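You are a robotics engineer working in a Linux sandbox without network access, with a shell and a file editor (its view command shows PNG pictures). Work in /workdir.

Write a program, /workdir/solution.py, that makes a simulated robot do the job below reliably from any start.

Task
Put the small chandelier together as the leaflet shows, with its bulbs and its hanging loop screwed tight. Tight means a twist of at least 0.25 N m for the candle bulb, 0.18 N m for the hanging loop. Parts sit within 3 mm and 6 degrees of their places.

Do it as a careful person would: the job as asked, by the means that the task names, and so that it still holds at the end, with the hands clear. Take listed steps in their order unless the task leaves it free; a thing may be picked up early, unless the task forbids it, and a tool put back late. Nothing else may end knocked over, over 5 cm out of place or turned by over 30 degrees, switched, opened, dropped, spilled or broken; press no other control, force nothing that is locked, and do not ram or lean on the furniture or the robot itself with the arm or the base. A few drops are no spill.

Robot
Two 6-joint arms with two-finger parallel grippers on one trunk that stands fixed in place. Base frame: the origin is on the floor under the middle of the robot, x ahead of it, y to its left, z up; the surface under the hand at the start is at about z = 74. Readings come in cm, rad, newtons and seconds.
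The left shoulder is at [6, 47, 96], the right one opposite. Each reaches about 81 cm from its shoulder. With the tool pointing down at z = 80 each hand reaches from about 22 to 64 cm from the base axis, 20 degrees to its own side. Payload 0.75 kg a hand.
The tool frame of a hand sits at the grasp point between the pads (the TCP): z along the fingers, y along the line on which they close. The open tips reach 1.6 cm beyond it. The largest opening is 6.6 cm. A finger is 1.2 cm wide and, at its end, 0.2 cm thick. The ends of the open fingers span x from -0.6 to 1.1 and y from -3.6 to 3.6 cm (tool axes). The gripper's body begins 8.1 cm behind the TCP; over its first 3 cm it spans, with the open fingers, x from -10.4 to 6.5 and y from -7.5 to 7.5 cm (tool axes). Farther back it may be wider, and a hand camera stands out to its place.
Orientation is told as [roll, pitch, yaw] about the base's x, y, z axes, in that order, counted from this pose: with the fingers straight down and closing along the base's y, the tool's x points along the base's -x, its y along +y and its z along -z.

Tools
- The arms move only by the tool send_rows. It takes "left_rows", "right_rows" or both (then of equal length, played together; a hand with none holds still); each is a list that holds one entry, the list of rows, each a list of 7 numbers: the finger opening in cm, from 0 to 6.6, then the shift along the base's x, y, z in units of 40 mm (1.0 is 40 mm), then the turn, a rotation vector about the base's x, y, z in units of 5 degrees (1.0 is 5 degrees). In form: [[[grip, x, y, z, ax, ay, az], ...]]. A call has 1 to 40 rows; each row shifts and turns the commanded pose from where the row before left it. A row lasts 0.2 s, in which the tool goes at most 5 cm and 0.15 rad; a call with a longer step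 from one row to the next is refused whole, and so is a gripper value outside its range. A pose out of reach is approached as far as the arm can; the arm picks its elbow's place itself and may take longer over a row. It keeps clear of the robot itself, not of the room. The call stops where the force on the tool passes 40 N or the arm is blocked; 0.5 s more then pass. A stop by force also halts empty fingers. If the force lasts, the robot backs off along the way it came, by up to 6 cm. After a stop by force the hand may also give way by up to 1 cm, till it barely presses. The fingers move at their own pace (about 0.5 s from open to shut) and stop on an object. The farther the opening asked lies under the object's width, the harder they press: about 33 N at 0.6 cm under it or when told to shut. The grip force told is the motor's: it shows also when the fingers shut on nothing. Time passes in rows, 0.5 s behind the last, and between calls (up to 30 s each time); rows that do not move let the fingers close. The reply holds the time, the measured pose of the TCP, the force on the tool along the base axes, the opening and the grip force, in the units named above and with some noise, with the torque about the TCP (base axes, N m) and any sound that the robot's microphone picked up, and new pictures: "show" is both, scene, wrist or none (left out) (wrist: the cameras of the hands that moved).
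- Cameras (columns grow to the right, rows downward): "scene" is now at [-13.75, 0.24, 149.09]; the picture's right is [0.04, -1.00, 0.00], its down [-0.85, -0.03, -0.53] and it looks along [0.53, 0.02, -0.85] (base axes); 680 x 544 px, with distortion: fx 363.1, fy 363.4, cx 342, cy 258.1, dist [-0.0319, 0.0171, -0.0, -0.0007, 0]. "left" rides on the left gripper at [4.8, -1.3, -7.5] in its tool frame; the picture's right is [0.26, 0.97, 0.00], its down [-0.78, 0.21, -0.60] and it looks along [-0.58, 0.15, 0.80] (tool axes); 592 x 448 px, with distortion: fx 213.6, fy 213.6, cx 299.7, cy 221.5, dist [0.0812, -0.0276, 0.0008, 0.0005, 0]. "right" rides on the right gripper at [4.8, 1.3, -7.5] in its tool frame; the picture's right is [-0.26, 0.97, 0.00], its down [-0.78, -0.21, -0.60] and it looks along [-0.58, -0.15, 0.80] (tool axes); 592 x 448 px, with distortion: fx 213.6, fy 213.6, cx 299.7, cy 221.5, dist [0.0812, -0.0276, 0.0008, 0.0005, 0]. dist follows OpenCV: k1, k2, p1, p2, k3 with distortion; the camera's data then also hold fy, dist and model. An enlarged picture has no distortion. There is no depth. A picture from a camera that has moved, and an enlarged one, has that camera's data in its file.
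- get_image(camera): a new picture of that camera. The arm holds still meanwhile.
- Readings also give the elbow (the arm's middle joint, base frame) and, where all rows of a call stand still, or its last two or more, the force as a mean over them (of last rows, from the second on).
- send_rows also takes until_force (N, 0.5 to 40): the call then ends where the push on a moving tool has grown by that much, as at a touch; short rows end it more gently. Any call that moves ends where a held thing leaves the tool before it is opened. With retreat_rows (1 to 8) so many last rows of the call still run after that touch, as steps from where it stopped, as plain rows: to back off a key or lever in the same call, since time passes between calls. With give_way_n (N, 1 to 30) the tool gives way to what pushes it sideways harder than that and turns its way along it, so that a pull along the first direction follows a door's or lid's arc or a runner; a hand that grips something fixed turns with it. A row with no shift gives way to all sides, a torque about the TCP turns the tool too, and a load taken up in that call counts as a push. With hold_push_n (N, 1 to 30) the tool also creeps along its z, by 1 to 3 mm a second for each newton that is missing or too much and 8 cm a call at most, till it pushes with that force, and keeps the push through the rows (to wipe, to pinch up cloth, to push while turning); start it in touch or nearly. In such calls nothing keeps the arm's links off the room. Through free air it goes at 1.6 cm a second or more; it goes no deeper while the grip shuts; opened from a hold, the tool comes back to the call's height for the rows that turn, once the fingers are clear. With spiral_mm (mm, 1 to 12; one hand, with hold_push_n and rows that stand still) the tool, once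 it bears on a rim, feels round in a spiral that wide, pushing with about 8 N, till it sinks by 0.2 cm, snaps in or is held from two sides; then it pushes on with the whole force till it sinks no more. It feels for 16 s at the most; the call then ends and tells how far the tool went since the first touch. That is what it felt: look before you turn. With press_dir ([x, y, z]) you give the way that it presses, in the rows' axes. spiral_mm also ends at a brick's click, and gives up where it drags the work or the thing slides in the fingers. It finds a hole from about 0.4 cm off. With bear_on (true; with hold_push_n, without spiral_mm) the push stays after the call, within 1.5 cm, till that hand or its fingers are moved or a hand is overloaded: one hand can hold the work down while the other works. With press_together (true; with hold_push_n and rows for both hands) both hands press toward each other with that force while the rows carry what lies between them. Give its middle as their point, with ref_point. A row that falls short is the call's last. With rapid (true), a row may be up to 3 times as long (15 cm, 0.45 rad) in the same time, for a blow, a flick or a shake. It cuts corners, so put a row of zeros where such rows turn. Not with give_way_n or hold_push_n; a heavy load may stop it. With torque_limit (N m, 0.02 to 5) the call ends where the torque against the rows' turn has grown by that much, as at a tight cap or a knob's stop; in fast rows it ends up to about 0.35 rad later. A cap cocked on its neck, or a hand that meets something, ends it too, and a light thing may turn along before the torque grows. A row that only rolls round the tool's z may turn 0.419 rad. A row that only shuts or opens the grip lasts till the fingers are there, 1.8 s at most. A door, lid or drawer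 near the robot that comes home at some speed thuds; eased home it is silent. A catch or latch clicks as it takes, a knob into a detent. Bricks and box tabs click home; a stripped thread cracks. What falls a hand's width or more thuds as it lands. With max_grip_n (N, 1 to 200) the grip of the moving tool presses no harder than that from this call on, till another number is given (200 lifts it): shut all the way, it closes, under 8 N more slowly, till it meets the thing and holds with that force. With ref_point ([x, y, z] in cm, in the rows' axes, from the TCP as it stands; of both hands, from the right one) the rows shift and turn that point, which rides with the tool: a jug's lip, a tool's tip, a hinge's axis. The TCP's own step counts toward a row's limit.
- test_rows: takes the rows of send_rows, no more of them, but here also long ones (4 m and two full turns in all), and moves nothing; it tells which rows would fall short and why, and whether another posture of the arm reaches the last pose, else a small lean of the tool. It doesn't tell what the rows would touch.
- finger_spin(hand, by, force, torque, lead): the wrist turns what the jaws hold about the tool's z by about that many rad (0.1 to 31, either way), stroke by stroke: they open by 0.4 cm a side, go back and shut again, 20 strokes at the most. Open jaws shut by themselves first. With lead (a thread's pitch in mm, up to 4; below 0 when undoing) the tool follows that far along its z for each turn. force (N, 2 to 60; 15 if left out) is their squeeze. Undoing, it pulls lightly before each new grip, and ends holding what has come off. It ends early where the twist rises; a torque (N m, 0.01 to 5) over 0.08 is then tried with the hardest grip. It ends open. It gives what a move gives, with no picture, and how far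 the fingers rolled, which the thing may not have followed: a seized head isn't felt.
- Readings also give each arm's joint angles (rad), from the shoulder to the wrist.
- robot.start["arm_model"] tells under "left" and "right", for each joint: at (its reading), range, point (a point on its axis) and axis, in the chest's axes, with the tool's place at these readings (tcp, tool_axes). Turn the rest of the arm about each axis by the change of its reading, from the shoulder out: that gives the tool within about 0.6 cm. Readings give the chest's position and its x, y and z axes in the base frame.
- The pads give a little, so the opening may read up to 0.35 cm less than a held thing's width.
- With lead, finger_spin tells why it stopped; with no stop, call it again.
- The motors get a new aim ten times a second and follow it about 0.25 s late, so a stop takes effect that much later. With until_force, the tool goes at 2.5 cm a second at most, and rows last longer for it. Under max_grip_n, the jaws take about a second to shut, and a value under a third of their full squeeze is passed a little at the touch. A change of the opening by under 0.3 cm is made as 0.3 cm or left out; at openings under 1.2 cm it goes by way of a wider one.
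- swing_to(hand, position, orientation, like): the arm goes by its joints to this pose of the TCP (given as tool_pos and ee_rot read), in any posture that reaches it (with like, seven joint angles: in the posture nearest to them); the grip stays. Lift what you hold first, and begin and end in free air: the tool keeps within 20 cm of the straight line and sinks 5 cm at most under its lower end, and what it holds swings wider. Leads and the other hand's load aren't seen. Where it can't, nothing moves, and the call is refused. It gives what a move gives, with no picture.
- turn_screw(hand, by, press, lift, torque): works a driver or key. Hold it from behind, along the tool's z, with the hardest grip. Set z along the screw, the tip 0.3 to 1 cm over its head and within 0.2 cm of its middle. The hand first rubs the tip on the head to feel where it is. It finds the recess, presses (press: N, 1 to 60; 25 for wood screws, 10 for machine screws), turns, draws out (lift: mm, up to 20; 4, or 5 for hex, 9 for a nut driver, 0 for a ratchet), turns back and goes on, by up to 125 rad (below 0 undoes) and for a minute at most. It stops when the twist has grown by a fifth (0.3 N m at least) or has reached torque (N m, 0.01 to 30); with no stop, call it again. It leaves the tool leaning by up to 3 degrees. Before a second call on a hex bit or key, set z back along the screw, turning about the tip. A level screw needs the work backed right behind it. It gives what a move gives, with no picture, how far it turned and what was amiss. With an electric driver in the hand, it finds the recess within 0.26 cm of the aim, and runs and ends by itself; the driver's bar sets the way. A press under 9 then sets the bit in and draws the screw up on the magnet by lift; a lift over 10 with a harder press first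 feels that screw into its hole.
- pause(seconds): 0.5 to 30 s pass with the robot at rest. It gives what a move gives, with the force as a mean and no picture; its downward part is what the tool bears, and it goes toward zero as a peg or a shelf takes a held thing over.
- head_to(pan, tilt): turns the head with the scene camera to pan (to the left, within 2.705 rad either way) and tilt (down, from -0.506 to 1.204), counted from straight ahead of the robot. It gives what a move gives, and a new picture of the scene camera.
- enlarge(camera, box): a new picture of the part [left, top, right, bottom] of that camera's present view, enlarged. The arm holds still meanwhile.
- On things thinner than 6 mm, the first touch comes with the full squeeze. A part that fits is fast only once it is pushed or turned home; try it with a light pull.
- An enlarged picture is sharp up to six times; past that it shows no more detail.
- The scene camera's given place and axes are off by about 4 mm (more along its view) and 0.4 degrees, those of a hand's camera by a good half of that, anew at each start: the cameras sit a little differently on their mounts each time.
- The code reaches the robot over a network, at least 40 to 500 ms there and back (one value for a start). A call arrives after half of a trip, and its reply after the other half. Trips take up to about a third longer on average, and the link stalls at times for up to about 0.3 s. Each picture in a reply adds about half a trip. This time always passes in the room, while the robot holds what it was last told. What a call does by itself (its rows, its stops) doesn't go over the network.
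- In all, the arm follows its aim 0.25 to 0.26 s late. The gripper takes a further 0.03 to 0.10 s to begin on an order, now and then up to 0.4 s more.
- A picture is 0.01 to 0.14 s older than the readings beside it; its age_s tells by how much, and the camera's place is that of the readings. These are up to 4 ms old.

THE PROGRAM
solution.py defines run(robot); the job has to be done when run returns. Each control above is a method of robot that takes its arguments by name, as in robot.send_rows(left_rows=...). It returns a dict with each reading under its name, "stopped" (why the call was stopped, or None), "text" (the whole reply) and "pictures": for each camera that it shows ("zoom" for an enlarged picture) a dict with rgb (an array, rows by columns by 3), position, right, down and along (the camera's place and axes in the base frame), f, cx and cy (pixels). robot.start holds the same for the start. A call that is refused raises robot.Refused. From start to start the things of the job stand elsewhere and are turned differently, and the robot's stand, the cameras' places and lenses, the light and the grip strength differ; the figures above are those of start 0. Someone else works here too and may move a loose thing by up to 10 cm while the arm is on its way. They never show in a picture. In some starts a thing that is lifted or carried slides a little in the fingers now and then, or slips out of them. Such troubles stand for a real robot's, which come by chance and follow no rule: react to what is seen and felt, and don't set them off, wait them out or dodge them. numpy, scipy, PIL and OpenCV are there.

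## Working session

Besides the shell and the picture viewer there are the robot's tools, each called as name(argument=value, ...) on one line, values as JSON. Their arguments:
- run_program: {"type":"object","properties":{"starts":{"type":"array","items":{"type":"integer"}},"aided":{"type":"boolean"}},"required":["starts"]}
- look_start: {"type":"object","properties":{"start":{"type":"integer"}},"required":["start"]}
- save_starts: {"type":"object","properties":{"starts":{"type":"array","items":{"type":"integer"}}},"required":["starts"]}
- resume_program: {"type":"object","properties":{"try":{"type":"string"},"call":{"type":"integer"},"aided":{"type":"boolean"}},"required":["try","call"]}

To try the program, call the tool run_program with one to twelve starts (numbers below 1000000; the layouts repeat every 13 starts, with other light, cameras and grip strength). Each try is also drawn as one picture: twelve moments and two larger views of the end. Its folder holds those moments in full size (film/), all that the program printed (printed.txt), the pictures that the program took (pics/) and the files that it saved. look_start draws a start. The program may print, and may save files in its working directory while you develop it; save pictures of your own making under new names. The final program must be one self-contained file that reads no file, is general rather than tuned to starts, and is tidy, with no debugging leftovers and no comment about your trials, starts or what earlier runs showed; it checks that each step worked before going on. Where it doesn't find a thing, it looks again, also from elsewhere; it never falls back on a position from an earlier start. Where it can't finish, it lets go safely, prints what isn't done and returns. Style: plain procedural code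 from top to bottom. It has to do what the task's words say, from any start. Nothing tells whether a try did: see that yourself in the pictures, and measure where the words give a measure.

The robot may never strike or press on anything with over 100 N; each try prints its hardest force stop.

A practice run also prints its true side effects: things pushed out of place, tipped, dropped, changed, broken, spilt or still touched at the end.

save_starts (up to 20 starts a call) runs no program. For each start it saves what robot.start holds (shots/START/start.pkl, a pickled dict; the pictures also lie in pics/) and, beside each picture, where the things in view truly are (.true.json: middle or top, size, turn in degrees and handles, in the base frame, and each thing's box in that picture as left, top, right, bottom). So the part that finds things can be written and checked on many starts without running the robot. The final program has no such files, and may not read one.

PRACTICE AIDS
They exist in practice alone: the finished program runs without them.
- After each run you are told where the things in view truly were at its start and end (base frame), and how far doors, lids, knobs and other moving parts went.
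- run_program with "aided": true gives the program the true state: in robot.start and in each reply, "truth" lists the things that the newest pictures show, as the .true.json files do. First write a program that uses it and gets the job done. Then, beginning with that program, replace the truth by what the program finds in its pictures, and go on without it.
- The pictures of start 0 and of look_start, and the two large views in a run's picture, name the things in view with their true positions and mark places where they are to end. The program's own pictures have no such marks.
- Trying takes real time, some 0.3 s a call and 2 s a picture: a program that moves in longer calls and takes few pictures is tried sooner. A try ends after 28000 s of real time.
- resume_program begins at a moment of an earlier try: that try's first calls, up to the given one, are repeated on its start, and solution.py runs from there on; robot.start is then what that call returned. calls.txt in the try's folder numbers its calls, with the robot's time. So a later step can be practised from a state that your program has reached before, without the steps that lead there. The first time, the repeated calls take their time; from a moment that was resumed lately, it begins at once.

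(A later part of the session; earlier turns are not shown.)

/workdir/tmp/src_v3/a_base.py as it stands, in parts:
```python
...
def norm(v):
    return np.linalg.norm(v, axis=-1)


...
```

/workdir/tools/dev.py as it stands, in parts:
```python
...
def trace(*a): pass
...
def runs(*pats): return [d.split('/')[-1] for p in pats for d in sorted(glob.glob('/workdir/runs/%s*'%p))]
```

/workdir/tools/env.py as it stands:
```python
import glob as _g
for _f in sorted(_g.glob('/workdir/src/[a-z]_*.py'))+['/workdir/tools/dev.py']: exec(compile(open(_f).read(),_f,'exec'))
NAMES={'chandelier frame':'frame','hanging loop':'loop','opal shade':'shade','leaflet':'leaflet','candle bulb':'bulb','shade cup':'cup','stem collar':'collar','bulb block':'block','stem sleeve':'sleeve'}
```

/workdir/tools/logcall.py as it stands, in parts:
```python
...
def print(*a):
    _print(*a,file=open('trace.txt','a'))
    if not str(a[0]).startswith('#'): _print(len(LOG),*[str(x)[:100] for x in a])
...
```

run_program(starts=[0,1,2,107,108,109,110,111,112,113,114,115], aided=true)

```text
start 0: the program ran to its end; ended at 1658 s after 1088 calls; force stops 0; side effects: none; picture: runs/034_start0/film.png
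truly, at the start (base frame, cm): chandelier frame middle [52.9, 3.6, 81.9], turned -94.0 degrees; shade cup middle [29.4, 21.8, 74.8], turned -3.0 degrees; opal shade middle [70.7, 14.9, 78.9], turned 119.0 degrees; shade cup middle [34.1, 8.0, 74.8], turned -136.0 degrees; opal shade middle [48.4, 25.4, 78.9], turned 138.0 degrees; shade cup middle [66.7, 31.7, 74.8], turned 109.0 degrees; opal shade middle [52.7, 44.1, 78.9], turned 80.0 degrees; stem sleeve middle [23.9, -20.4, 78.0], turned -145.0 degrees; stem collar middle [35.5, -32.6, 75.0], turned -40.0 degrees; candle bulb middle [58.0, -14.1, 75.6], turned -162.0 degrees; candle bulb middle [35.8, -7.6, 75.6], turned -158.0 degrees; candle bulb middle [51.2, -28.7, 75.6], turned -69.0 degrees; hanging loop middle [26.6, -2.1, 74.9], turned -6.0 degrees; bulb block middle [48.5, -19.5, 75.1], turned 0.0 degrees
truly, at the end (base frame, cm): chandelier frame middle [38.3, 6.4, 81.9], turned -44.0 degrees; shade cup middle [39.5, -7.0, 79.4], turned -48.0 degrees; opal shade middle [24.8, 7.2, 83.9], turned 48.0 degrees; shade cup middle [44.4, 12.7, 79.4], turned -114.0 degrees; opal shade middle [39.5, -7.1, 83.9], turned -125.0 degrees; shade cup middle [24.7, 7.2, 79.4], turned -118.0 degrees; opal shade middle [44.4, 12.7, 83.9], turned -160.0 degrees; stem sleeve middle [36.2, 4.4, 82.6], turned 47.0 degrees; stem collar middle [36.3, 4.3, 87.6], turned -148.0 degrees; candle bulb middle [44.5, 12.8, 84.6], turned -115.0 degrees; candle bulb middle [39.5, -7.1, 84.6], turned -178.0 degrees; candle bulb middle [24.8, 7.2, 84.6], turned -167.0 degrees; hanging loop middle [36.2, 4.3, 91.2], turned 89.0 degrees
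53 Trouble: TEST DROP cup from [36. 26. 81.]
337 Trouble: TEST DROP cup from [ 37.   0. 101.]
397 Trouble: the cup does not sit in its place
547 Trouble: TEST DROP cup from [58. 20. 90.]
576 Trouble: TEST DROP cup from [ 44.  14. 100.]
609 Trouble: TEST DROP cup from [41. 15. 97.]
1088 The chandelier is together.

start 1: the program ran to its end; ended at 1447 s after 1048 calls; force stops 0; side effects: none; picture: runs/034_start1/film.png
truly, at the start (base frame, cm): chandelier frame middle [58.5, 14.5, 81.9], turned -88.0 degrees; shade cup middle [34.5, 12.5, 74.8], turned 85.0 degrees; opal shade middle [50.5, 32.7, 78.9], turned -178.0 degrees; shade cup middle [33.2, 37.3, 74.8], turned 33.0 degrees; opal shade middle [55.3, 51.3, 78.9], turned -86.0 degrees; shade cup middle [61.0, 39.3, 74.8], turned 56.0 degrees; opal shade middle [74.4, 34.1, 78.9], turned -87.0 degrees; stem sleeve middle [38.0, 4.9, 78.0], turned -155.0 degrees; stem collar middle [37.0, -19.4, 75.0], turned 20.0 degrees; candle bulb middle [51.9, -17.8, 75.6], turned -141.0 degrees; candle bulb middle [56.0, -2.6, 75.7], turned -93.0 degrees; candle bulb middle [37.4, -9.4, 75.6], turned -169.0 degrees; hanging loop middle [33.9, -0.5, 74.9], turned 88.0 degrees; bulb block middle [53.5, -9.5, 75.1], turned 0.0 degrees
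truly, at the end (base frame, cm): chandelier frame middle [45.7, 22.5, 81.9], turned -64.0 degrees; shade cup middle [42.2, 9.5, 79.4], turned -119.0 degrees; opal shade middle [42.2, 9.4, 83.9], turned -81.0 degrees; shade cup middle [33.3, 27.7, 79.4], turned 88.0 degrees; opal shade middle [53.8, 26.3, 83.9], turned -2.0 degrees; shade cup middle [53.7, 26.3, 79.4], turned -27.0 degrees; opal shade middle [33.4, 27.6, 83.9], turned -4.0 degrees; stem sleeve middle [43.1, 21.1, 82.6], turned 169.0 degrees; stem collar middle [43.1, 21.1, 87.6], turned -22.0 degrees; candle bulb middle [53.6, 26.4, 84.6], turned 131.0 degrees; candle bulb middle [42.3, 9.4, 84.6], turned -160.0 degrees; candle bulb middle [33.3, 27.7, 84.6], turned -126.0 degrees; hanging loop middle [43.1, 21.2, 91.2], turned -67.0 degrees
58 Trouble: TEST DROP sleeve from [37.  6. 86.]
80 Trouble: TEST DROP sleeve from [28. -8. 79.]
197 Trouble: TEST DROP collar from [43. 21. 93.]
498 Trouble: TEST DROP cup from [57. 29. 87.]
521 Trouble: TEST DROP cup from [50. 28. 88.]
1048 The chandelier is together.

start 2: the program ran to its end; ended at 1486 s after 998 calls; force stops 0; side effects: none; picture: runs/034_start2/film.png
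truly, at the start (base frame, cm): chandelier frame middle [39.4, 3.0, 81.9], turned -127.0 degrees; shade cup middle [61.3, 21.5, 74.8], turned 87.0 degrees; opal shade middle [74.3, 39.4, 78.9], turned 126.0 degrees; shade cup middle [43.4, 29.1, 74.8], turned 63.0 degrees; opal shade middle [56.2, 33.9, 78.9], turned 32.0 degrees; shade cup middle [62.9, 9.6, 74.8], turned -96.0 degrees; opal shade middle [36.8, 42.3, 78.9], turned -3.0 degrees; stem sleeve middle [37.9, -27.1, 78.0], turned -2.0 degrees; stem collar middle [56.4, -40.1, 75.0], turned 103.0 degrees; candle bulb middle [33.0, -19.1, 75.6], turned 84.0 degrees; candle bulb middle [62.8, -5.4, 75.6], turned 95.0 degrees; candle bulb middle [53.9, -28.6, 75.6], turned 58.0 degrees; hanging loop middle [39.7, -35.9, 74.9], turned -175.0 degrees; bulb block middle [48.5, -19.5, 75.1], turned 0.0 degrees
truly, at the end (base frame, cm): chandelier frame middle [36.8, 0.4, 81.9], turned -145.0 degrees; shade cup middle [41.8, -6.9, 79.4], turned 76.0 degrees; opal shade middle [23.4, 1.8, 83.9], turned 137.0 degrees; shade cup middle [23.4, 1.8, 79.4], turned 180.0 degrees; opal shade middle [41.9, -6.9, 83.9], turned -76.0 degrees; shade cup middle [40.3, 13.4, 79.4], turned -136.0 degrees; opal shade middle [40.3, 13.3, 83.9], turned -65.0 degrees; stem sleeve middle [35.1, 2.9, 82.6], turned 154.0 degrees; stem collar middle [35.1, 2.9, 87.6], turned 164.0 degrees; candle bulb middle [40.2, 13.5, 84.6], turned 70.0 degrees; candle bulb middle [23.4, 1.9, 84.6], turned 169.0 degrees; candle bulb middle [41.8, -6.9, 84.6], turned -94.0 degrees; hanging loop middle [35.1, 2.8, 91.2], turned 39.0 degrees
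162 Trouble: TEST DROP loop from [31. -2. 96.]
337 Trouble: TEST DROP cup from [44. -5. 87.]
368 Trouble: TEST DROP cup from [47. -3. 86.]
428 Trouble: TEST DROP cup from [37. 19. 81.]
857 Trouble: TEST DROP shade from [41. 40. 83.]
998 The chandelier is together.

start 107: the program ran to its end; ended at 1480 s after 786 calls; force stops 0; side effects: none; picture: runs/034_start107/film.png
truly, at the start (base frame, cm): chandelier frame middle [58.4, -0.7, 81.9], turned -90.0 degrees; shade cup middle [38.1, 17.4, 74.8], turned -32.0 degrees; opal shade middle [51.2, 21.0, 78.9], turned 138.0 degrees; shade cup middle [66.5, 19.6, 74.8], turned -104.0 degrees; opal shade middle [28.5, 19.1, 78.9], turned 23.0 degrees; shade cup middle [51.8, 34.0, 74.8], turned -172.0 degrees; opal shade middle [66.6, 30.1, 78.9], turned -130.0 degrees; stem sleeve middle [47.6, -32.0, 78.0], turned -59.0 degrees; stem collar middle [57.3, -35.3, 75.0], turned 107.0 degrees; candle bulb middle [43.3, -7.4, 75.6], turned 111.0 degrees; candle bulb middle [40.2, 9.5, 75.6], turned 42.0 degrees; candle bulb middle [38.3, -0.5, 75.6], turned -116.0 degrees; hanging loop middle [34.9, -12.1, 74.9], turned -102.0 degrees; bulb block middle [53.5, -19.5, 75.1], turned 0.0 degrees
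truly, at the end (base frame, cm): chandelier frame middle [37.9, 7.3, 81.9], turned -44.0 degrees; shade cup middle [44.2, 13.6, 79.4], turned 50.0 degrees; opal shade middle [51.2, 21.0, 78.9], turned 138.0 degrees; shade cup middle [24.4, 8.0, 79.4], turned -158.0 degrees; opal shade middle [28.5, 19.1, 78.9], turned 23.0 degrees; shade cup middle [39.1, -6.3, 79.4], turned -78.0 degrees; opal shade middle [66.6, 30.1, 78.9], turned -130.0 degrees; stem sleeve middle [35.9, 5.2, 82.6], turned -55.0 degrees; stem collar middle [35.9, 5.1, 87.6], turned 178.0 degrees; candle bulb middle [39.1, -6.2, 84.6], turned -66.0 degrees; candle bulb middle [18.2, -9.9, 75.6], turned 68.0 degrees; candle bulb middle [19.7, -14.7, 75.6], turned -129.0 degrees; hanging loop middle [35.9, 5.1, 91.2], turned 92.0 degrees
34 Trouble: TEST DROP bulb from [43. 45. 79.]
104 Trouble: stopped in row 3 (left hand): the held thing left the tool; the commanded pose is now the measured o
242 Trouble: TEST DROP loop from [ 29. -11.  81.]
507 Trouble: TEST DROP cup from [25.  7. 91.]
545 Trouble: TEST DROP cup from [25.  7. 85.]
581 Trouble: TEST DROP cup from [24.  1. 79.]
750 Trouble: found no way to get a bulb to its place
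762 Trouble: found no way to get a bulb to its place
765 Trouble: found no way to get a bulb to its place
768 Trouble: found no way to get a bulb to its place
771 Trouble: found no way to get a bulb to its place
774 Trouble: found no way to get a bulb to its place
777 Trouble: found no way to get a bulb to its place
780 Trouble: found no way to get a bulb to its place
783 Trouble: found no way to get a bulb to its place
786 Trouble: found no way to get a bulb to its place
786 Not done: bulb, bulb, shade, shade, shade

start 108: the program ran to its end; ended at 1560 s after 1067 calls; force stops 0; side effects: none; picture: runs/034_start108/film.png
truly, at the start (base frame, cm): chandelier frame middle [52.4, 18.7, 81.9], turned -92.0 degrees; shade cup middle [43.9, 40.2, 74.8], turned 75.0 degrees; opal shade middle [33.9, 21.5, 78.9], turned -1.0 degrees; shade cup middle [28.3, 29.7, 74.8], turned 161.0 degrees; opal shade middle [58.3, 41.1, 78.9], turned -134.0 degrees; shade cup middle [59.2, 51.3, 74.8], turned 11.0 degrees; opal shade middle [73.9, 44.5, 78.9], turned 94.0 degrees; stem sleeve middle [34.8, 8.8, 78.0], turned -24.0 degrees; stem collar middle [52.3, -11.7, 75.0], turned -158.0 degrees; candle bulb middle [46.5, -27.3, 75.6], turned -159.0 degrees; candle bulb middle [32.1, -4.1, 75.6], turned -4.0 degrees; candle bulb middle [68.3, 23.5, 75.6], turned 66.0 degrees; hanging loop middle [59.4, -21.9, 74.9], turned -95.0 degrees; bulb block middle [48.5, -4.5, 75.1], turned 0.0 degrees
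truly, at the end (base frame, cm): chandelier frame middle [45.7, 21.0, 81.9], turned -64.0 degrees; shade cup middle [53.6, 24.9, 79.4], turned 121.0 degrees; opal shade middle [42.4, 8.0, 83.9], turned 155.0 degrees; shade cup middle [33.3, 26.2, 79.4], turned -150.0 degrees; opal shade middle [53.7, 25.0, 83.9], turned -170.0 degrees; shade cup middle [42.3, 7.9, 79.4], turned 56.0 degrees; opal shade middle [33.3, 26.1, 83.9], turned 178.0 degrees; stem sleeve middle [43.1, 19.6, 82.6], turned -69.0 degrees; stem collar middle [43.1, 19.6, 87.6], turned -27.0 degrees; candle bulb middle [33.2, 26.2, 84.6], turned 32.0 degrees; candle bulb middle [42.3, 7.9, 84.6], turned -170.0 degrees; candle bulb middle [53.6, 24.9, 84.6], turned 105.0 degrees; hanging loop middle [43.1, 19.7, 91.2], turned -68.0 degrees
189 Trouble: TEST DROP loop from [48. -9. 86.]
359 Trouble: TEST DROP cup from [49. 31. 90.]
458 Trouble: TEST DROP cup from [33. 26. 85.]
476 Trouble: the cup or a thing near it is not where it was
491 Trouble: TEST DROP cup from [25. 30. 80.]
603 Trouble: the bulb does not sit in its place
612 Trouble: the bulb or a thing near it is not where it was
814 Trouble: TEST DROP bulb from [36. 10. 83.]
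1067 The chandelier is together.

start 109: the program ran to its end; ended at 737 s after 323 calls; force stops 0; side effects: none; picture: runs/034_start109/film.png
truly, at the start (base frame, cm): chandelier frame middle [36.4, 13.6, 81.9], turned 151.0 degrees; shade cup middle [46.4, 35.6, 74.8], turned -33.0 degrees; opal shade middle [46.0, 50.9, 78.9], turned -145.0 degrees; shade cup middle [71.7, 28.9, 74.8], turned 99.0 degrees; opal shade middle [59.8, 47.2, 78.9], turned -97.0 degrees; shade cup middle [66.2, 19.2, 74.8], turned -44.0 degrees; opal shade middle [57.3, 37.8, 78.9], turned -8.0 degrees; stem sleeve middle [32.8, -17.1, 78.0], turned -25.0 degrees; stem collar middle [57.7, -16.4, 75.0], turned -97.0 degrees; candle bulb middle [39.9, -23.2, 75.6], turned -35.0 degrees; candle bulb middle [63.2, -29.3, 75.7], turned 150.0 degrees; candle bulb middle [59.0, 3.9, 75.6], turned 24.0 degrees; hanging loop middle [35.9, -8.8, 74.9], turned -43.0 degrees; bulb block middle [53.5, -9.5, 75.1], turned 0.0 degrees
truly, at the end (base frame, cm): chandelier frame middle [36.4, 13.6, 81.9], turned 151.0 degrees; shade cup middle [46.4, 35.6, 74.8], turned -33.0 degrees; opal shade middle [46.0, 50.9, 78.9], turned -145.0 degrees; shade cup middle [71.7, 28.9, 74.8], turned 99.0 degrees; opal shade middle [59.8, 47.2, 78.9], turned -97.0 degrees; shade cup middle [66.2, 19.2, 74.8], turned -44.0 degrees; opal shade middle [57.3, 37.8, 78.9], turned -8.0 degrees; stem sleeve middle [37.8, 16.2, 82.6], turned 35.0 degrees; stem collar middle [56.4, -9.4, 77.2], turned -95.0 degrees; candle bulb middle [39.9, -23.2, 75.6], turned -35.0 degrees; candle bulb middle [63.2, -29.3, 75.7], turned 150.0 degrees; candle bulb middle [25.6, -10.1, 75.6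], turned -104.0 degrees; hanging loop middle [35.9, -8.8, 74.9], turned -43.0 degrees
103 Trouble: TEST DROP collar from [54. -4. 91.]
137 Trouble: the collar or a thing near it is not where it was
162 Trouble: found no way to get a collar to its place
185 Trouble: found no way to get a collar to its place
208 Trouble: found no way to get a collar to its place
231 Trouble: found no way to get a collar to its place
254 Trouble: found no way to get a collar to its place
277 Trouble: found no way to get a collar to its place
300 Trouble: found no way to get a collar to its place
323 Trouble: found no way to get a collar to its place
323 Not done: collar, loop, cup, cup, cup, bulb, bulb, bulb, shade, shade, shade

start 110: the program ran to its end; ended at 1634 s after 1011 calls; force stops 0; side effects: none; picture: runs/034_start110/film.png
truly, at the start (base frame, cm): chandelier frame middle [59.9, 5.0, 81.9], turned -88.0 degrees; shade cup middle [59.9, 29.8, 74.8], turned -29.0 degrees; opal shade middle [41.9, 34.8, 78.9], turned 179.0 degrees; shade cup middle [32.4, 15.2, 74.8], turned 111.0 degrees; opal shade middle [41.1, -5.9, 78.9], turned 102.0 degrees; shade cup middle [72.5, 24.8, 74.8], turned 96.0 degrees; opal shade middle [74.1, 41.2, 78.9], turned 23.0 degrees; stem sleeve middle [62.8, -41.6, 78.0], turned -24.0 degrees; stem collar middle [53.7, -28.4, 75.0], turned 157.0 degrees; candle bulb middle [44.4, 19.3, 75.6], turned 131.0 degrees; candle bulb middle [62.9, -33.7, 75.6], turned -38.0 degrees; candle bulb middle [25.9, -13.9, 75.6], turned 169.0 degrees; hanging loop middle [46.0, -36.9, 74.9], turned -109.0 degrees; bulb block middle [53.5, -19.5, 75.1], turned 0.0 degrees
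truly, at the end (base frame, cm): chandelier frame middle [37.0, 5.9, 81.9], turned -29.0 degrees; shade cup middle [41.6, -6.9, 79.4], turned -87.0 degrees; opal shade middle [41.7, -6.8, 83.9], turned 94.0 degrees; shade cup middle [41.4, 13.6, 79.4], turned -162.0 degrees; opal shade middle [23.7, 3.2, 83.9], turned -30.0 degrees; shade cup middle [23.7, 3.1, 79.4], turned 24.0 degrees; opal shade middle [41.4, 13.6, 83.9], turned -61.0 degrees; stem sleeve middle [35.6, 3.3, 82.6], turned -47.0 degrees; stem collar middle [35.5, 3.3, 87.6], turned 91.0 degrees; candle bulb middle [41.4, 13.6, 84.6], turned 147.0 degrees; candle bulb middle [23.8, 3.2, 84.6], turned -55.0 degrees; candle bulb middle [41.6, -6.9, 84.6], turned -150.0 degrees; hanging loop middle [35.6, 3.3, 91.2], turned 141.0 degrees
136 Trouble: TEST DROP collar from [42. -2. 92.]
490 Trouble: the bulb cannot be lined up with its place
869 Trouble: TEST DROP shade from [ 49. -35.  92.]
1011 The chandelier is together.

start 111: the program ran to its end; ended at 1395 s after 973 calls; force stops 0; side effects: none; picture: runs/034_start111/film.png
truly, at the start (base frame, cm): chandelier frame middle [38.2, 19.2, 81.9], turned -88.0 degrees; shade cup middle [35.8, 50.6, 74.8], turned -109.0 degrees; opal shade middle [57.9, 24.3, 78.9], turned 103.0 degrees; shade cup middle [66.9, 24.2, 74.8], turned -75.0 degrees; opal shade middle [43.5, 37.5, 78.9], turned -173.0 degrees; shade cup middle [74.6, 34.3, 74.8], turned -140.0 degrees; opal shade middle [75.7, 43.4, 78.9], turned -10.0 degrees; stem sleeve middle [64.9, 16.9, 78.0], turned 42.0 degrees; stem collar middle [27.4, -7.0, 75.0], turned -97.0 degrees; candle bulb middle [37.7, -27.0, 75.6], turned 6.0 degrees; candle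 bulb middle [35.6, -4.0, 75.6], turned 76.0 degrees; candle bulb middle [56.3, -14.5, 75.7], turned -40.0 degrees; hanging loop middle [48.1, -19.3, 74.9], turned 93.0 degrees; bulb block middle [48.5, -4.5, 75.1], turned 0.0 degrees
truly, at the end (base frame, cm): chandelier frame middle [36.2, 10.4, 81.9], turned -75.0 degrees; shade cup middle [30.2, -1.9, 79.4], turned 10.0 degrees; opal shade middle [44.8, 12.6, 83.9], turned -134.0 degrees; shade cup middle [25.0, 17.9, 79.4], turned -144.0 degrees; opal shade middle [30.3, -1.8, 83.9], turned 6.0 degrees; shade cup middle [44.7, 12.7, 79.4], turned 111.0 degrees; opal shade middle [25.1, 17.9, 83.9], turned 50.0 degrees; stem sleeve middle [33.4, 9.6, 82.6], turned 56.0 degrees; stem collar middle [33.3, 9.7, 87.6], turned -120.0 degrees; candle bulb middle [25.0, 18.0, 84.6], turned -117.0 degrees; candle bulb middle [30.3, -1.8, 84.6], turned -54.0 degrees; candle bulb middle [44.8, 12.6, 84.6], turned -94.0 degrees; hanging loop middle [33.3, 9.6, 91.2], turned 148.0 degrees
416 Trouble: TEST DROP cup from [61. 23. 81.]
861 Trouble: TEST DROP shade from [49. 24. 93.]
973 The chandelier is together.

start 112: the program ran to its end; ended at 1548 s after 1133 calls; force stops 0; side effects: none; picture: runs/034_start112/film.png
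truly, at the start (base frame, cm): chandelier frame middle [49.6, 2.8, 81.9], turned -168.0 degrees; shade cup middle [45.4, 23.2, 74.8], turned -106.0 degrees; opal shade middle [55.4, 31.6, 78.9], turned 163.0 degrees; shade cup middle [57.0, 21.3, 74.8], turned -100.0 degrees; opal shade middle [35.9, 40.6, 78.9], turned -174.0 degrees; shade cup middle [66.8, 25.6, 74.8], turned -137.0 degrees; opal shade middle [68.0, 39.7, 78.9], turned 106.0 degrees; stem sleeve middle [34.5, -15.5, 78.0], turned 87.0 degrees; stem collar middle [48.2, -31.4, 75.0], turned -102.0 degrees; candle bulb middle [30.3, -32.4, 75.6], turned -53.0 degrees; candle bulb middle [59.9, -34.9, 75.6], turned 66.0 degrees; candle bulb middle [70.3, 15.2, 75.6], turned -45.0 degrees; hanging loop middle [59.6, -27.1, 74.9], turned -69.0 degrees; bulb block middle [53.5, -19.5, 75.1], turned 0.0 degrees
truly, at the end (base frame, cm): chandelier frame middle [36.4, -0.7, 81.9], turned -142.0 degrees; shade cup middle [41.8, -7.7, 79.4], turned -10.0 degrees; opal shade middle [41.9, -7.8, 83.9], turned -137.0 degrees; shade cup middle [23.0, 0.0, 79.4], turned 128.0 degrees; opal shade middle [22.9, 0.0, 83.9], turned 66.0 degrees; shade cup middle [39.0, 12.4, 79.4], turned 152.0 degrees; opal shade middle [39.1, 12.4, 83.9], turned 145.0 degrees; stem sleeve middle [34.6, 1.7, 82.6], turned 166.0 degrees; stem collar middle [34.6, 1.6, 87.6], turned -79.0 degrees; candle bulb middle [22.9, 0.0, 84.6], turned -69.0 degrees; candle bulb middle [41.8, -7.7, 84.6], turned -95.0 degrees; candle bulb middle [39.0, 12.5, 84.6], turned 80.0 degrees; hanging loop middle [34.6, 1.6, 91.2], turned 85.0 degrees
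112 Trouble: the collar or a thing near it is not where it was
130 Trouble: TEST DROP collar from [36.  0. 93.]
148 Trouble: the collar or a thing near it is not where it was
158 Trouble: the collar or a thing near it is not where it was
192 Trouble: TEST DROP collar from [27. 23. 78.]
232 Trouble: TEST DROP collar from [29. 12. 96.]
493 Trouble: TEST DROP cup from [ 28. -14.  78.]
515 Trouble: TEST DROP cup from [42. -8. 85.]
1081 Trouble: the shade does not sit in its place
1133 The chandelier is together.

start 113: the program ran to its end; ended at 2012 s after 1143 calls; force stops 0; side effects: none; picture: runs/034_start113/film.png
truly, at the start (base frame, cm): chandelier frame middle [63.1, 6.3, 81.9], turned -91.0 degrees; shade cup middle [44.1, -5.5, 74.8], turned -93.0 degrees; opal shade middle [70.7, 25.6, 78.9], turned -104.0 degrees; shade cup middle [42.4, 23.2, 74.8], turned -142.0 degrees; opal shade middle [49.5, 50.1, 78.9], turned 177.0 degrees; shade cup middle [67.7, 34.8, 74.8], turned 165.0 degrees; opal shade middle [56.3, 33.7, 78.9], turned -156.0 degrees; stem sleeve middle [71.6, -10.3, 78.0], turned -126.0 degrees; stem collar middle [67.5, -28.1, 75.0], turned 48.0 degrees; candle bulb middle [47.6, -17.6, 75.6], turned -112.0 degrees; candle bulb middle [50.9, -24.0, 75.6], turned 48.0 degrees; candle bulb middle [42.8, -23.7, 75.6], turned 177.0 degrees; hanging loop middle [57.2, -25.0, 74.9], turned 38.0 degrees; bulb block middle [58.5, -14.5, 75.1], turned 0.0 degrees
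truly, at the end (base frame, cm): chandelier frame middle [35.8, 5.1, 81.9], turned -24.0 degrees; shade cup middle [39.3, 13.1, 79.4], turned 65.0 degrees; opal shade middle [39.4, 13.0, 83.9], turned -95.0 degrees; shade cup middle [41.6, -7.1, 79.4], turned -95.0 degrees; opal shade middle [23.0, 1.0, 83.9], turned -135.0 degrees; shade cup middle [23.0, 1.0, 79.4], turned 135.0 degrees; opal shade middle [41.6, -7.2, 83.9], turned -144.0 degrees; stem sleeve middle [34.7, 2.3, 82.6], turned -159.0 degrees; stem collar middle [34.7, 2.3, 87.6], turned -162.0 degrees; candle bulb middle [22.9, 1.0, 84.6], turned -110.0 degrees; candle bulb middle [39.4, 13.2, 84.6], turned 33.0 degrees; candle bulb middle [41.6, -7.2, 84.6], turned -27.0 degrees; hanging loop middle [34.7, 2.3, 91.2], turned 90.0 degrees
34 Trouble: TEST DROP cup from [ 30. -18.  78.]
157 Trouble: TEST DROP collar from [35.  2. 93.]
262 Trouble: TEST DROP loop from [ 56. -18.  79.]
422 Trouble: TEST DROP cup from [42. -8. 85.]
482 Trouble: the cup or a thing near it is not where it was
500 Trouble: stopped in row 8 (left hand): the held thing left the tool; the commanded pose is now the measured o
586 Trouble: TEST DROP cup from [ 36.   7. 100.]
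695 Trouble: the bulb does not sit in its place
704 Trouble: the bulb or a thing near it is not where it was
713 Trouble: the bulb or a thing near it is not where it was
730 Trouble: the bulb cannot be lined up with its place
1143 The chandelier is together.

start 114: the program ran to its end; ended at 1549 s after 1041 calls; force stops 0; side effects: none; picture: runs/034_start114/film.png
truly, at the start (base frame, cm): chandelier frame middle [56.5, -12.3, 81.9], turned 4.0 degrees; shade cup middle [32.7, -9.2, 74.8], turned -28.0 degrees; opal shade middle [47.6, 25.5, 78.9], turned 83.0 degrees; shade cup middle [36.3, 10.8, 74.8], turned 131.0 degrees; opal shade middle [67.3, 11.7, 78.9], turned 59.0 degrees; shade cup middle [38.4, 22.0, 74.8], turned 137.0 degrees; opal shade middle [72.0, 29.8, 78.9], turned -172.0 degrees; stem sleeve middle [55.3, -35.7, 78.0], turned -137.0 degrees; stem collar middle [37.3, -24.0, 75.0], turned 113.0 degrees; candle bulb middle [50.2, -45.4, 75.6], turned -62.0 degrees; candle bulb middle [62.0, -37.8, 75.6], turned 47.0 degrees; candle bulb middle [36.3, -35.3, 75.6], turned -144.0 degrees; hanging loop middle [37.5, -1.5, 74.9], turned 1.0 degrees; bulb block middle [53.5, -29.5, 75.1], turned 0.0 degrees; leaflet middle [81.7, -38.8, 87.3], turned -87.0 degrees
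truly, at the end (base frame, cm): chandelier frame middle [36.8, -14.6, 81.9], turned -83.0 degrees; shade cup middle [45.6, -13.6, 79.4], turned 34.0 degrees; opal shade middle [29.4, -25.7, 83.9], turned -49.0 degrees; shade cup middle [29.2, -25.7, 79.4], turned -108.0 degrees; opal shade middle [26.8, -5.5, 83.9], turned 107.0 degrees; shade cup middle [26.8, -5.4, 79.4], turned -18.0 degrees; opal shade middle [45.7, -13.7, 83.9], turned 164.0 degrees; stem sleeve middle [33.9, -15.0, 82.6], turned -161.0 degrees; stem collar middle [33.9, -14.9, 87.6], turned 39.0 degrees; candle bulb middle [26.9, -5.5, 84.6], turned -148.0 degrees; candle bulb middle [45.6, -13.6, 84.6], turned -98.0 degrees; candle bulb middle [29.2, -25.8, 84.6], turned -42.0 degrees; hanging loop middle [33.9, -15.0, 91.2], turned -165.0 degrees; bulb block middle [53.5, -29.5, 75.1], turned 0.0 degrees
74 Trouble: stopped in row 4 (right hand): the held thing left the tool; the commanded pose is now the measured 
173 Trouble: TEST DROP collar from [ 34. -15.  94.]
195 Trouble: TEST DROP collar from [ 42. -33.  80.]
236 Trouble: TEST DROP collar from [ 43. -34.  92.]
259 Trouble: TEST DROP collar from [ 38. -52.  80.]
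281 Trouble: TEST DROP collar from [ 40. -46.  78.]
1041 The chandelier is together.

start 115: the program ran to its end; ended at 1201 s after 767 calls; force stops 0; side effects: light bulb1 on the floor; picture: runs/034_start115/film.png
truly, at the start (base frame, cm): chandelier frame middle [50.7, 9.6, 81.9], turned 11.0 degrees; shade cup middle [36.0, 31.3, 74.8], turned 130.0 degrees; opal shade middle [62.2, 43.8, 78.9], turned -74.0 degrees; shade cup middle [49.3, 31.1, 74.8], turned 23.0 degrees; opal shade middle [45.3, 50.8, 78.9], turned -126.0 degrees; shade cup middle [59.8, 28.0, 74.8], turned -20.0 degrees; opal shade middle [75.3, 38.2, 78.9], turned 119.0 degrees; stem sleeve middle [49.9, -16.3, 78.0], turned -177.0 degrees; stem collar middle [68.2, -30.4, 75.0], turned -19.0 degrees; candle bulb middle [40.3, -24.4, 75.7], turned 143.0 degrees; candle bulb middle [61.7, -18.9, 75.7], turned 48.0 degrees; candle bulb middle [51.2, -26.7, 75.6], turned -28.0 degrees; hanging loop middle [58.6, -30.1, 74.9], turned 103.0 degrees; bulb block middle [53.5, -9.5, 75.1], turned 0.0 degrees
truly, at the end (base frame, cm): chandelier frame middle [34.0, 8.6, 81.9], turned 66.0 degrees; shade cup middle [46.3, 14.2, 79.4], turned -97.0 degrees; opal shade middle [62.2, 43.8, 78.9], turned -74.0 degrees; shade cup middle [26.0, 12.2, 79.4], turned 54.0 degrees; opal shade middle [45.3, 50.8, 78.9], turned -126.0 degrees; shade cup middle [37.8, -4.4, 79.4], turned -34.0 degrees; opal shade middle [75.3, 38.2, 78.9], turned 119.0 degrees; stem sleeve middle [36.7, 7.4, 82.6], turned 147.0 degrees; stem collar middle [36.7, 7.4, 87.6], turned 16.0 degrees; candle bulb middle [25.9, 12.2, 84.6], turned -83.0 degrees; candle bulb middle [46.3,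 14.2, 84.6], turned 113.0 degrees; hanging loop middle [36.7, 7.3, 91.2], turned -86.0 degrees
160 Trouble: stopped in row 16 (right hand): the held thing left the tool; the commanded pose is now the measured
375 Trouble: TEST DROP cup from [49. 23. 86.]
439 Trouble: TEST DROP cup from [31. 18. 90.]
629 Trouble: TEST DROP bulb from [36. -3. 97.]
737 Trouble: found no way to get a bulb to its place
743 Trouble: found no way to get a bulb to its place
746 Trouble: found no way to get a bulb to its place
749 Trouble: found no way to get a bulb to its place
752 Trouble: found no way to get a bulb to its place
755 Trouble: found no way to get a bulb to its place
758 Trouble: found no way to get a bulb to its place
761 Trouble: found no way to get a bulb to its place
764 Trouble: found no way to get a bulb to its place
767 Trouble: found no way to get a bulb to its place
767 Not done: bulb, shade, shade, shade
```

```bash
cd /workdir; cat > tmp/lookeval.py <<'E'
exec(open('tools/env.py').read())
import re
INV={v:k for k,v in NAMES.items()}
for r in runs(sys.argv[1]):
    L=pickle.load(open('runs/%s/log.pkl'%r,'rb'))
    for l in open('runs/%s/trace.txt'%r):
        if l.startswith('#LOOK'):
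            w=l.split(); n=int(w[1]); kind=w[3]; m=np.array(re.findall(r'\[(.*?)\]',l)[1].split(),float)
            ts=[t for e in L[max(n-3,0):n+7] for t in (e[2].get('truth') or []) if t['name']==INV[kind]] if isinstance(L[n-1][2].get('truth') or [],list) else [t for e in L[max(n-3,0):n+7] for t in (e[2].get('truth') or {}).get('things',[]) if t['name']==INV[kind]]
            t=min(ts,key=lambda t:norm(np.array(t['centre'])-m)) if ts else None
            print(r[4:],l.strip()[6:],'| true',t and (t['centre'],t['tilt']))
E
python tmp/lookeval.py 034
```

```text
start0 62 13 cup [33.6 15.  74.8] 1.0 -> [33.7 14.9 74.8] 1.0 True | true ([32.8, 14.8, 74.8], 0)
start0 67 14 cup [38.6 18.  74.8] 1.0 -> [38.6 17.9 74.8] 1.0 True | true ([37.7, 17.8, 74.8], 0)
start0 346 14 cup [ 23.6 -18.1  74.8] 1.0 -> [ 23.7 -18.1  74.8] 1.0 True | true ([23.1, -18.1, 74.8], 0)
start0 402 13 cup [ 60.2 -14.6  74.8] 1.0 -> [ 60.1 -14.5  74.8] 1.0 True | true ([59.3, -14.5, 74.8], 0)
start0 407 14 bulb [57.  22.2 75.6] -0.0 -> [56.9 22.2 75.6] -0.0 True | true ([55.9, 22.0, 75.7], 91)
start0 556 13 cup [61.8 21.6 74.8] 1.0 -> [61.8 21.5 74.8] 1.0 True | true ([60.7, 21.4, 74.8], 0)
start0 561 14 bulb [52.1 22.2 75.6] -0.0 -> [52.1 22.2 75.6] -0.0 True | true ([51.1, 22.0, 75.6], 91)
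start0 589 13 cup [65.5 26.  74.8] 1.0 -> [65.5 25.8 74.8] 1.0 True | true ([64.3, 25.8, 74.8], 0)
start0 594 14 bulb [56.6 28.8 75.9] -0.4 -> [56.5 28.4 75.6] -0.0 True | true ([55.4, 28.2, 75.6], 74)
start0 618 14 cup [34.4 23.9 74.8] -1.0 -> [34.4 23.9 74.8] -1.0 True | true ([33.6, 23.7, 74.8], 180)
start1 67 14 sleeve [40.4 -0.2 75.4] 0.0 -> [40.9 -0.1 75.4] 0.0 True | true ([40.9, 0.5, 75.3], 90)
start1 89 14 sleeve [29.8 -5.3 75.4] 0.0 -> [29.9 -5.4 75.4] 0.0 True | true ([30.0, -4.9, 75.3], 90)
start1 206 14 collar [50.6  9.7 75. ] 1.0 -> [50.7  9.7 75. ] 1.0 True | true ([50.7, 10.3, 75.0], 0)
start1 507 14 cup [59.1 30.8 74.8] 1.0 -> [59.1 30.7 74.8] 1.0 True | true ([59.0, 31.4, 74.8], 0)
start1 530 14 cup [45.2 35.4 74.8] 1.0 -> [45.2 35.4 74.8] 1.0 True | true ([45.1, 35.9, 74.8], 0)
start107 43 14 bulb [48.6 42.9 75.6] 0.3 -> [48.5 42.9 75.6] 0.3 True | true ([48.3, 42.8, 75.6], 74)
start107 255 13 loop [ 28.9 -13.4  74.9] -0.3 -> [ 28.9 -13.4  74.9] -0.3 True | true ([28.3, -13.2, 75.0], 104)
start107 260 14 bulb [ 20.7 -15.7  75.9] -0.4 -> [ 23.8 -16.7  75.6] -0.0 True | true ([19.7, -14.7, 75.6], 74)
start107 408 14 bulb [85.2 -3.7 75.9] -0.4 -> [85.2 -3.7 75.9] -0.4 True | true ([26.0, -5.5, 75.7], 91)
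start107 520 12 cup [31.8 -5.4 74.8] 1.0 -> [31.8 -5.4 74.8] 1.0 True | true ([31.3, -5.3, 74.8], 0)
start107 525 13 bulb [24.6  2.6 75.6] -0.0 -> [24.7  2.7 75.6] -0.0 True | true ([24.2, 2.7, 75.7], 91)
start107 530 14 bulb [ 20.9 -15.1  75.6] 0.3 -> [ 20.8 -15.   75.6] -0.0 True | true ([19.7, -14.7, 75.6], 74)
start107 568 12 bulb [79.9 -3.5 75.6] -0.0 -> [79.9 -3.5 75.6] -0.0 True | true None
start107 568 13 bulb [84.9 -3.8 75.6] -0.0 -> [84.9 -3.8 75.6] -0.0 True | true None
start107 568 14 cup [22.5  3.2 74.8] -1.0 -> [22.5  3.2 74.8] -1.0 True | true None
start107 594 12 cup [22.4  2.5 74.8] -1.0 -> [22.3  2.5 74.8] -1.0 True | true ([21.9, 2.6, 74.8], 180)
start107 599 13 bulb [86.2 -4.2 75.6] 0.3 -> [86.2 -4.2 75.6] 0.3 True | true ([48.3, 42.8, 75.6], 74)
start107 599 14 bulb [80.1 -3.6 75.6] -0.0 -> [80.1 -3.6 75.6] -0.0 True | true ([48.3, 42.8, 75.6], 74)
start107 762 14 bulb [79.3 -3.9 75.6] -0.0 -> [79.3 -3.9 75.6] -0.0 True | true ([39.1, -6.2, 84.6], 0)
start108 198 14 loop [ 52.2 -13.6  74.9] -0.3 -> [ 52.1 -13.6  74.9] -0.3 True | true ([51.7, -13.5, 74.9], 106)
start108 368 14 cup [48.2 35.4 74.8] 1.0 -> [48.2 35.4 74.8] 1.0 True | true ([48.1, 35.4, 74.8], 0)
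start108 467 14 cup [30.5 28.3 76.6] -0.4 -> [30.5 28.3 76.6] 0.5 None | true ([30.3, 28.3, 76.7], 63)
start108 500 14 cup [28.9 31.6 74.8] 1.0 -> [28.9 31.6 74.8] 1.0 True | true ([28.8, 31.7, 74.8], 0)
start108 618 14 bulb [36.8 10.3 75.6] -0.0 -> [36.8 10.3 75.6] -0.0 True | true ([36.6, 10.4, 75.7], 91)
start108 823 14 bulb [35.  10.5 75.6] -0.0 -> [35.  10.5 75.6] -0.0 True | true ([34.8, 10.6, 75.7], 91)
start109 128 14 collar [ 41.4 -30.7  76.4] 0.0 -> [ 43.  -29.8  75.4] -0.9 True | true ([56.4, -9.4, 77.2], 0)
start110 123 14 bulb [43.  19.8 75.6] 0.3 -> [43.  19.8 75.6] 0.3 True | true ([42.9, 19.5, 75.6], 74)
start110 145 14 collar [47.3 -8.5 75. ] 1.0 -> [47.3 -8.5 75. ] 1.0 True | true ([47.1, -8.8, 75.0], 0)
start110 878 14 shade [ 37.8 -45.6  76.8] 0.0 -> [ 37.8 -45.5  76.8] 0.0 True | true ([37.4, -45.7, 76.8], 88)
start111 425 13 cup [63.4 23.9 74.8] 1.0 -> [63.5 24.  74.8] 1.0 True | true ([64.2, 23.4, 74.8], 0)
start111 430 14 bulb [64.3 49.  75.6] 0.3 -> [64.4 49.  75.6] 0.3 True | true ([65.2, 48.5, 75.6], 74)
start111 870 14 shade [49.3 31.3 78.9] 1.0 -> [49.3 31.3 78.9] 1.0 True | true ([50.1, 30.9, 78.9], 0)
start112 117 14 collar [ 53.3 -33.6  75. ] -1.0 -> [ 54.1 -34.   75. ] 1.0 True | true ([54.3, -33.7, 75.0], 0)
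start112 139 14 collar [38.5 -0.  81.1] -1.0 -> [39.1  0.  80.5] -0.8 None | true ([43.6, 0.0, 75.0], 180)
start112 201 14 collar [25.5 23.1 75. ] 1.0 -> [25.  22.8 75. ] -1.0 True | true None
start112 241 14 collar [29.  25.5 75. ] -1.0 -> [28.9 25.5 75. ] -1.0 True | true None
start112 502 14 cup [ 31.5 -12.9  74.8] 1.0 -> [ 31.6 -12.9  74.8] 1.0 True | true ([31.8, -12.7, 74.8], 0)
start112 524 14 cup [ 43.5 -10.1  76.8] -0.0 -> [ 43.5 -10.   76.8] -0.0 True | true ([43.7, -9.8, 76.8], 90)
start113 43 14 cup [ 30.3 -17.8  74.8] 1.0 -> [ 30.2 -17.8  74.8] 1.0 True | true ([30.5, -17.4, 74.8], 0)
start113 172 14 collar [42.6  2.2 75. ] -1.0 -> [42.6  2.2 75. ] -1.0 True | true None
start113 271 14 loop [ 57.2 -25.   74.9] -0.3 -> [ 57.2 -25.   74.9] -0.3 True | true ([57.6, -24.5, 74.9], 106)
start113 441 14 cup [ 50.2 -12.6  77.1] -0.7 -> [ 50.1 -13.5  76.3] -0.8 None | true ([50.3, -13.0, 76.4], 142)
start113 488 14 shade [74.8 17.4 78.9] 1.0 -> [74.9 17.4 78.9] 1.0 True | true ([74.9, 18.0, 78.9], 0)
start113 509 14 cup [63.2 22.9 74.8] 1.0 -> [63.3 23.  74.8] 1.0 True | true ([63.2, 23.4, 74.8], 0)
start113 595 14 cup [42.4 10.6 76.8] 0.4 -> [42.5 10.6 76.7] 0.4 None | true ([42.6, 11.0, 76.7], 68)
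start113 738 14 bulb [35.7 20.2 75.6] 0.3 -> [35.7 20.1 75.6] -0.0 True | true ([35.7, 20.5, 75.7], 91)
start114 182 14 collar [ 38.5 -21.1  75. ] -1.0 -> [ 38.5 -21.1  75. ] -1.0 True | true ([38.4, -20.6, 75.0], 180)
start114 204 14 collar [ 41.1 -29.5  75. ] -1.0 -> [ 41.1 -29.4  75. ] -1.0 True | true ([40.9, -28.9, 75.0], 180)
start114 245 14 collar [ 38.4 -46.4  75. ] -1.0 -> [ 38.5 -46.4  75. ] -1.0 True | true ([38.3, -45.8, 75.0], 180)
start114 268 14 collar [ 37.9 -48.5  75. ] -1.0 -> [ 38.  -48.5  75. ] -1.0 True | true ([37.8, -47.8, 75.0], 180)
start114 290 14 collar [ 40.7 -46.2  75. ] -1.0 -> [ 40.8 -46.2  75. ] -1.0 True | true ([40.6, -45.6, 75.0], 180)
start115 169 14 loop [25.8  5.5 74.9] -0.3 -> [25.9  5.5 74.9] -0.3 True | true ([25.6, 5.7, 74.9], 105)
start115 384 14 cup [49.7 27.8 74.8] 1.0 -> [49.7 27.9 74.8] 1.0 True | true ([49.4, 27.9, 74.8], 0)
start115 448 14 cup [34.1 22.5 74.8] 1.0 -> [34.1 22.5 74.8] 1.0 True | true ([33.9, 22.5, 74.8], 0)
start115 642 14 bulb [84.   5.1 75.6] 0.3 -> [84.   5.1 75.6] 0.3 True | true ([61.7, -18.9, 75.6], 91)
start2 171 14 loop [36.  -5.1 76.4] -0.2 -> [36.9 -5.3 75. ] -0.1 None | true ([37.0, -5.0, 75.1], 99)
start2 346 14 cup [49.4 -0.9 74.8] 1.0 -> [49.4 -0.9 74.8] 1.0 True | true ([49.3, -0.6, 74.8], 0)
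start2 377 14 cup [48.9 -1.  74.8] 1.0 -> [48.9 -1.  74.8] 1.0 True | true ([48.9, -0.8, 74.8], 0)
start2 437 14 cup [40.  22.3 74.8] 1.0 -> [39.9 22.3 74.8] 1.0 True | true ([39.9, 22.5, 74.8], 0)
start2 866 14 shade [43.2 34.1 76.8] 0.0 -> [43.2 34.1 76.9] 0.0 True | true ([43.1, 34.2, 76.8], 88)
```

```bash
cd /workdir && python - <<'E'
exec(open('tools/env.py').read())
L=pickle.load(open('runs/034_start107/log.pkl','rb'))
last=None
for i,e in enumerate(L):
    t=e[2].get('truth')
    if t:
        t=t['things'] if isinstance(t,dict) else t
        b=[(x['centre'],x['tilt']) for x in t if x['name']=='candle bulb']
        seen=globals().setdefault('seen',[])
        new=[x for x in b if all(norm(np.array(x[0])-s)>.5 for s in seen)]
        if new: print(i+1,new); seen+= [np.array(x[0]) for x in new]
E
grep -n "CARRY\|DRAG\|Trouble\|lost\|DOUBT" runs/034_start107/trace.txt | cut -c1-170 | head -70
```

```text
1 [([43.3, -7.4, 75.6], 74), ([40.2, 9.5, 75.6], 74), ([38.3, -0.5, 75.6], 74)]
32 [([43.5, -7.4, 78.0], 74)]
33 [([47.4, 42.8, 75.6], 74)]
34 [([48.3, 42.8, 75.6], 74)]
54 [([40.2, 9.5, 78.2], 74)]
55 [([25.8, -5.9, 78.6], 74)]
58 [([25.7, -5.8, 76.2], 73)]
59 [([25.6, -5.8, 75.7], 73)]
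74 [([38.4, -0.6, 78.0], 74)]
75 [([25.7, -13.7, 78.7], 74)]
78 [([25.4, -13.7, 76.2], 74)]
79 [([25.5, -13.8, 75.6], 74)]
241 [([19.9, -15.1, 75.6], 74)]
506 [([25.2, -6.1, 75.7], 95)]
507 [([24.3, 3.1, 75.7], 91)]
544 [([18.3, -9.9, 75.6], 89)]
661 [([48.3, 42.9, 78.5], 74)]
662 [([38.8, -6.4, 87.7], 1)]
665 [([38.9, -6.2, 86.3], 0)]
672 [([39.0, -6.2, 85.8], 0)]
697 [([39.1, -6.2, 85.1], 0)]
1:#26 CARRY bulb left [43.82 -7.5  75.58] -> [42.   42.21 74.47] lean 106.00 0.00
3:Trouble: TEST DROP bulb from [43. 45. 79.]
8:#48 CARRY bulb left [40.62  9.43 75.57] -> [22.21 -6.   74.47] lean 75.00 0.00
13:#65 CARRY bulb right [38.75 -0.55 75.56] -> [ 22.21 -14.    74.47] lean -75.00 0.00
17:#85 DRAG left [50.01  9.43 81.4 ] [24.87  7.93 81.4 ] (np.complex128(36.12612070888701+4.447644170200258j), np.float64(0.7472378741733883))
20:Trouble: stopped in row 3 (left hand): the held thing left the tool; the commanded pose is now the measured one
23:#113 DRAG right [40.86  8.44 81.23] [25.    7.22 81.23] (np.complex128(36.24738143644454+4.5166564332123365j), np.float64(0.774401192680106))
27:#144 CARRY sleeve right [ 48.22 -32.18  78.01] -> [36.33  5.03 78.56] lean -20.00 0.00
35:#195 CARRY collar right [ 57.92 -35.45  74.99] -> [36.34  5.02 86.58] lean 20.00 0.00
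43:#231 CARRY loop right [ 35.46 -12.29  74.92] -> [ 34. -10.  74.] lean 64.00 0.00
45:Trouble: TEST DROP loop from [ 29. -11.  81.]
47:#251 lost bulb [ 25.95 -13.96  75.57] 17 52
54:#265 CARRY loop left [ 28.9  -13.4   74.91] -> [38. 32. 74.] lean 64.00 0.00
58:#284 CARRY loop left [38.04 32.29 76.5 ] -> [36.35  5.   89.2 ] lean -0.00 0.00
64:#316 DOUBT bulb [ 23.84 -16.72  75.64] {'found': 7, 'sighted': 38}
67:#325 DOUBT bulb [ 23.84 -16.72  75.64] {'found': 2, 'sighted': 32}
70:#334 DOUBT bulb [ 23.84 -16.72  75.64] {'found': 4, 'sighted': 32}
73:#343 DOUBT bulb [ 23.84 -16.72  75.64] {'found': 1, 'sighted': 31}
76:#353 DOUBT bulb [ 23.84 -16.72  75.64] {'found': 4, 'sighted': 31}
79:#362 DOUBT bulb [ 23.84 -16.72  75.64] {'found': 4, 'sighted': 31}
83:#377 DOUBT bulb [ 23.84 -16.72  75.64] {'found': 3, 'sighted': 33}
97:#404 lost bulb [ 23.84 -16.72  75.64] 13 52
101:#408 CARRY cup left [52.22 34.09 74.81] -> [39.81 -6.21 78.56] lean -20.00 0.00
109:#446 CARRY cup left [38.43 17.43 74.82] -> [44.31 13.66 78.54] lean -0.00 0.00
124:#494 CARRY cup left [66.91 19.6  74.81] -> [24.8   7.61 78.59] lean -32.00 0.00
128:Trouble: TEST DROP cup from [25.  7. 91.]
130:#516 lost bulb [26.43 -5.56 75.65] 8 60
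131:#516 lost bulb [85.24 -3.72 75.9 ] 0 22
140:#535 CARRY cup right [31.82 -5.39 74.81] -> [24.8   7.62 78.56] lean -20.00 0.00
142:Trouble: TEST DROP cup from [25.  7. 85.]
144:#554 lost bulb [24.67  2.67 75.64] 4 53
145:#554 lost bulb [ 20.79 -15.    75.64] 5 55
156:#573 CARRY cup right [22.54  3.18 74.81] -> [ 32.58 -24.58  76.78] lean 133.00 0.00
158:Trouble: TEST DROP cup from [24.  1. 79.]
160:#590 lost bulb [79.88 -3.45 75.64] 3 21
161:#590 lost bulb [84.95 -3.75 75.64] 3 18
168:#599 CARRY cup right [22.35  2.52 74.81] -> [ 33.42 -25.42  76.78] lean -140.00 0.00
172:#616 CARRY cup right [ 34.32 -25.94  76.78] -> [24.88  7.95 78.56] lean -48.00 0.00
180:#652 CARRY bulb left [48.55 42.94 75.57] -> [39.46 -6.24 81.53] lean 55.00 0.00
211:Trouble: found no way to get a bulb to its place
213:#756 lost bulb [80.08 -3.62 75.64] 3 20
218:Trouble: found no way to get a bulb to its place
221:Trouble: found no way to get a bulb to its place
224:Trouble: found no way to get a bulb to its place
227:Trouble: found no way to get a bulb to its place
230:Trouble: found no way to get a bulb to its place
233:Trouble: found no way to get a bulb to its place
236:Trouble: found no way to get a bulb to its place
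239:Trouble: found no way to get a bulb to its place
242:Trouble: found no way to get a bulb to its place
```

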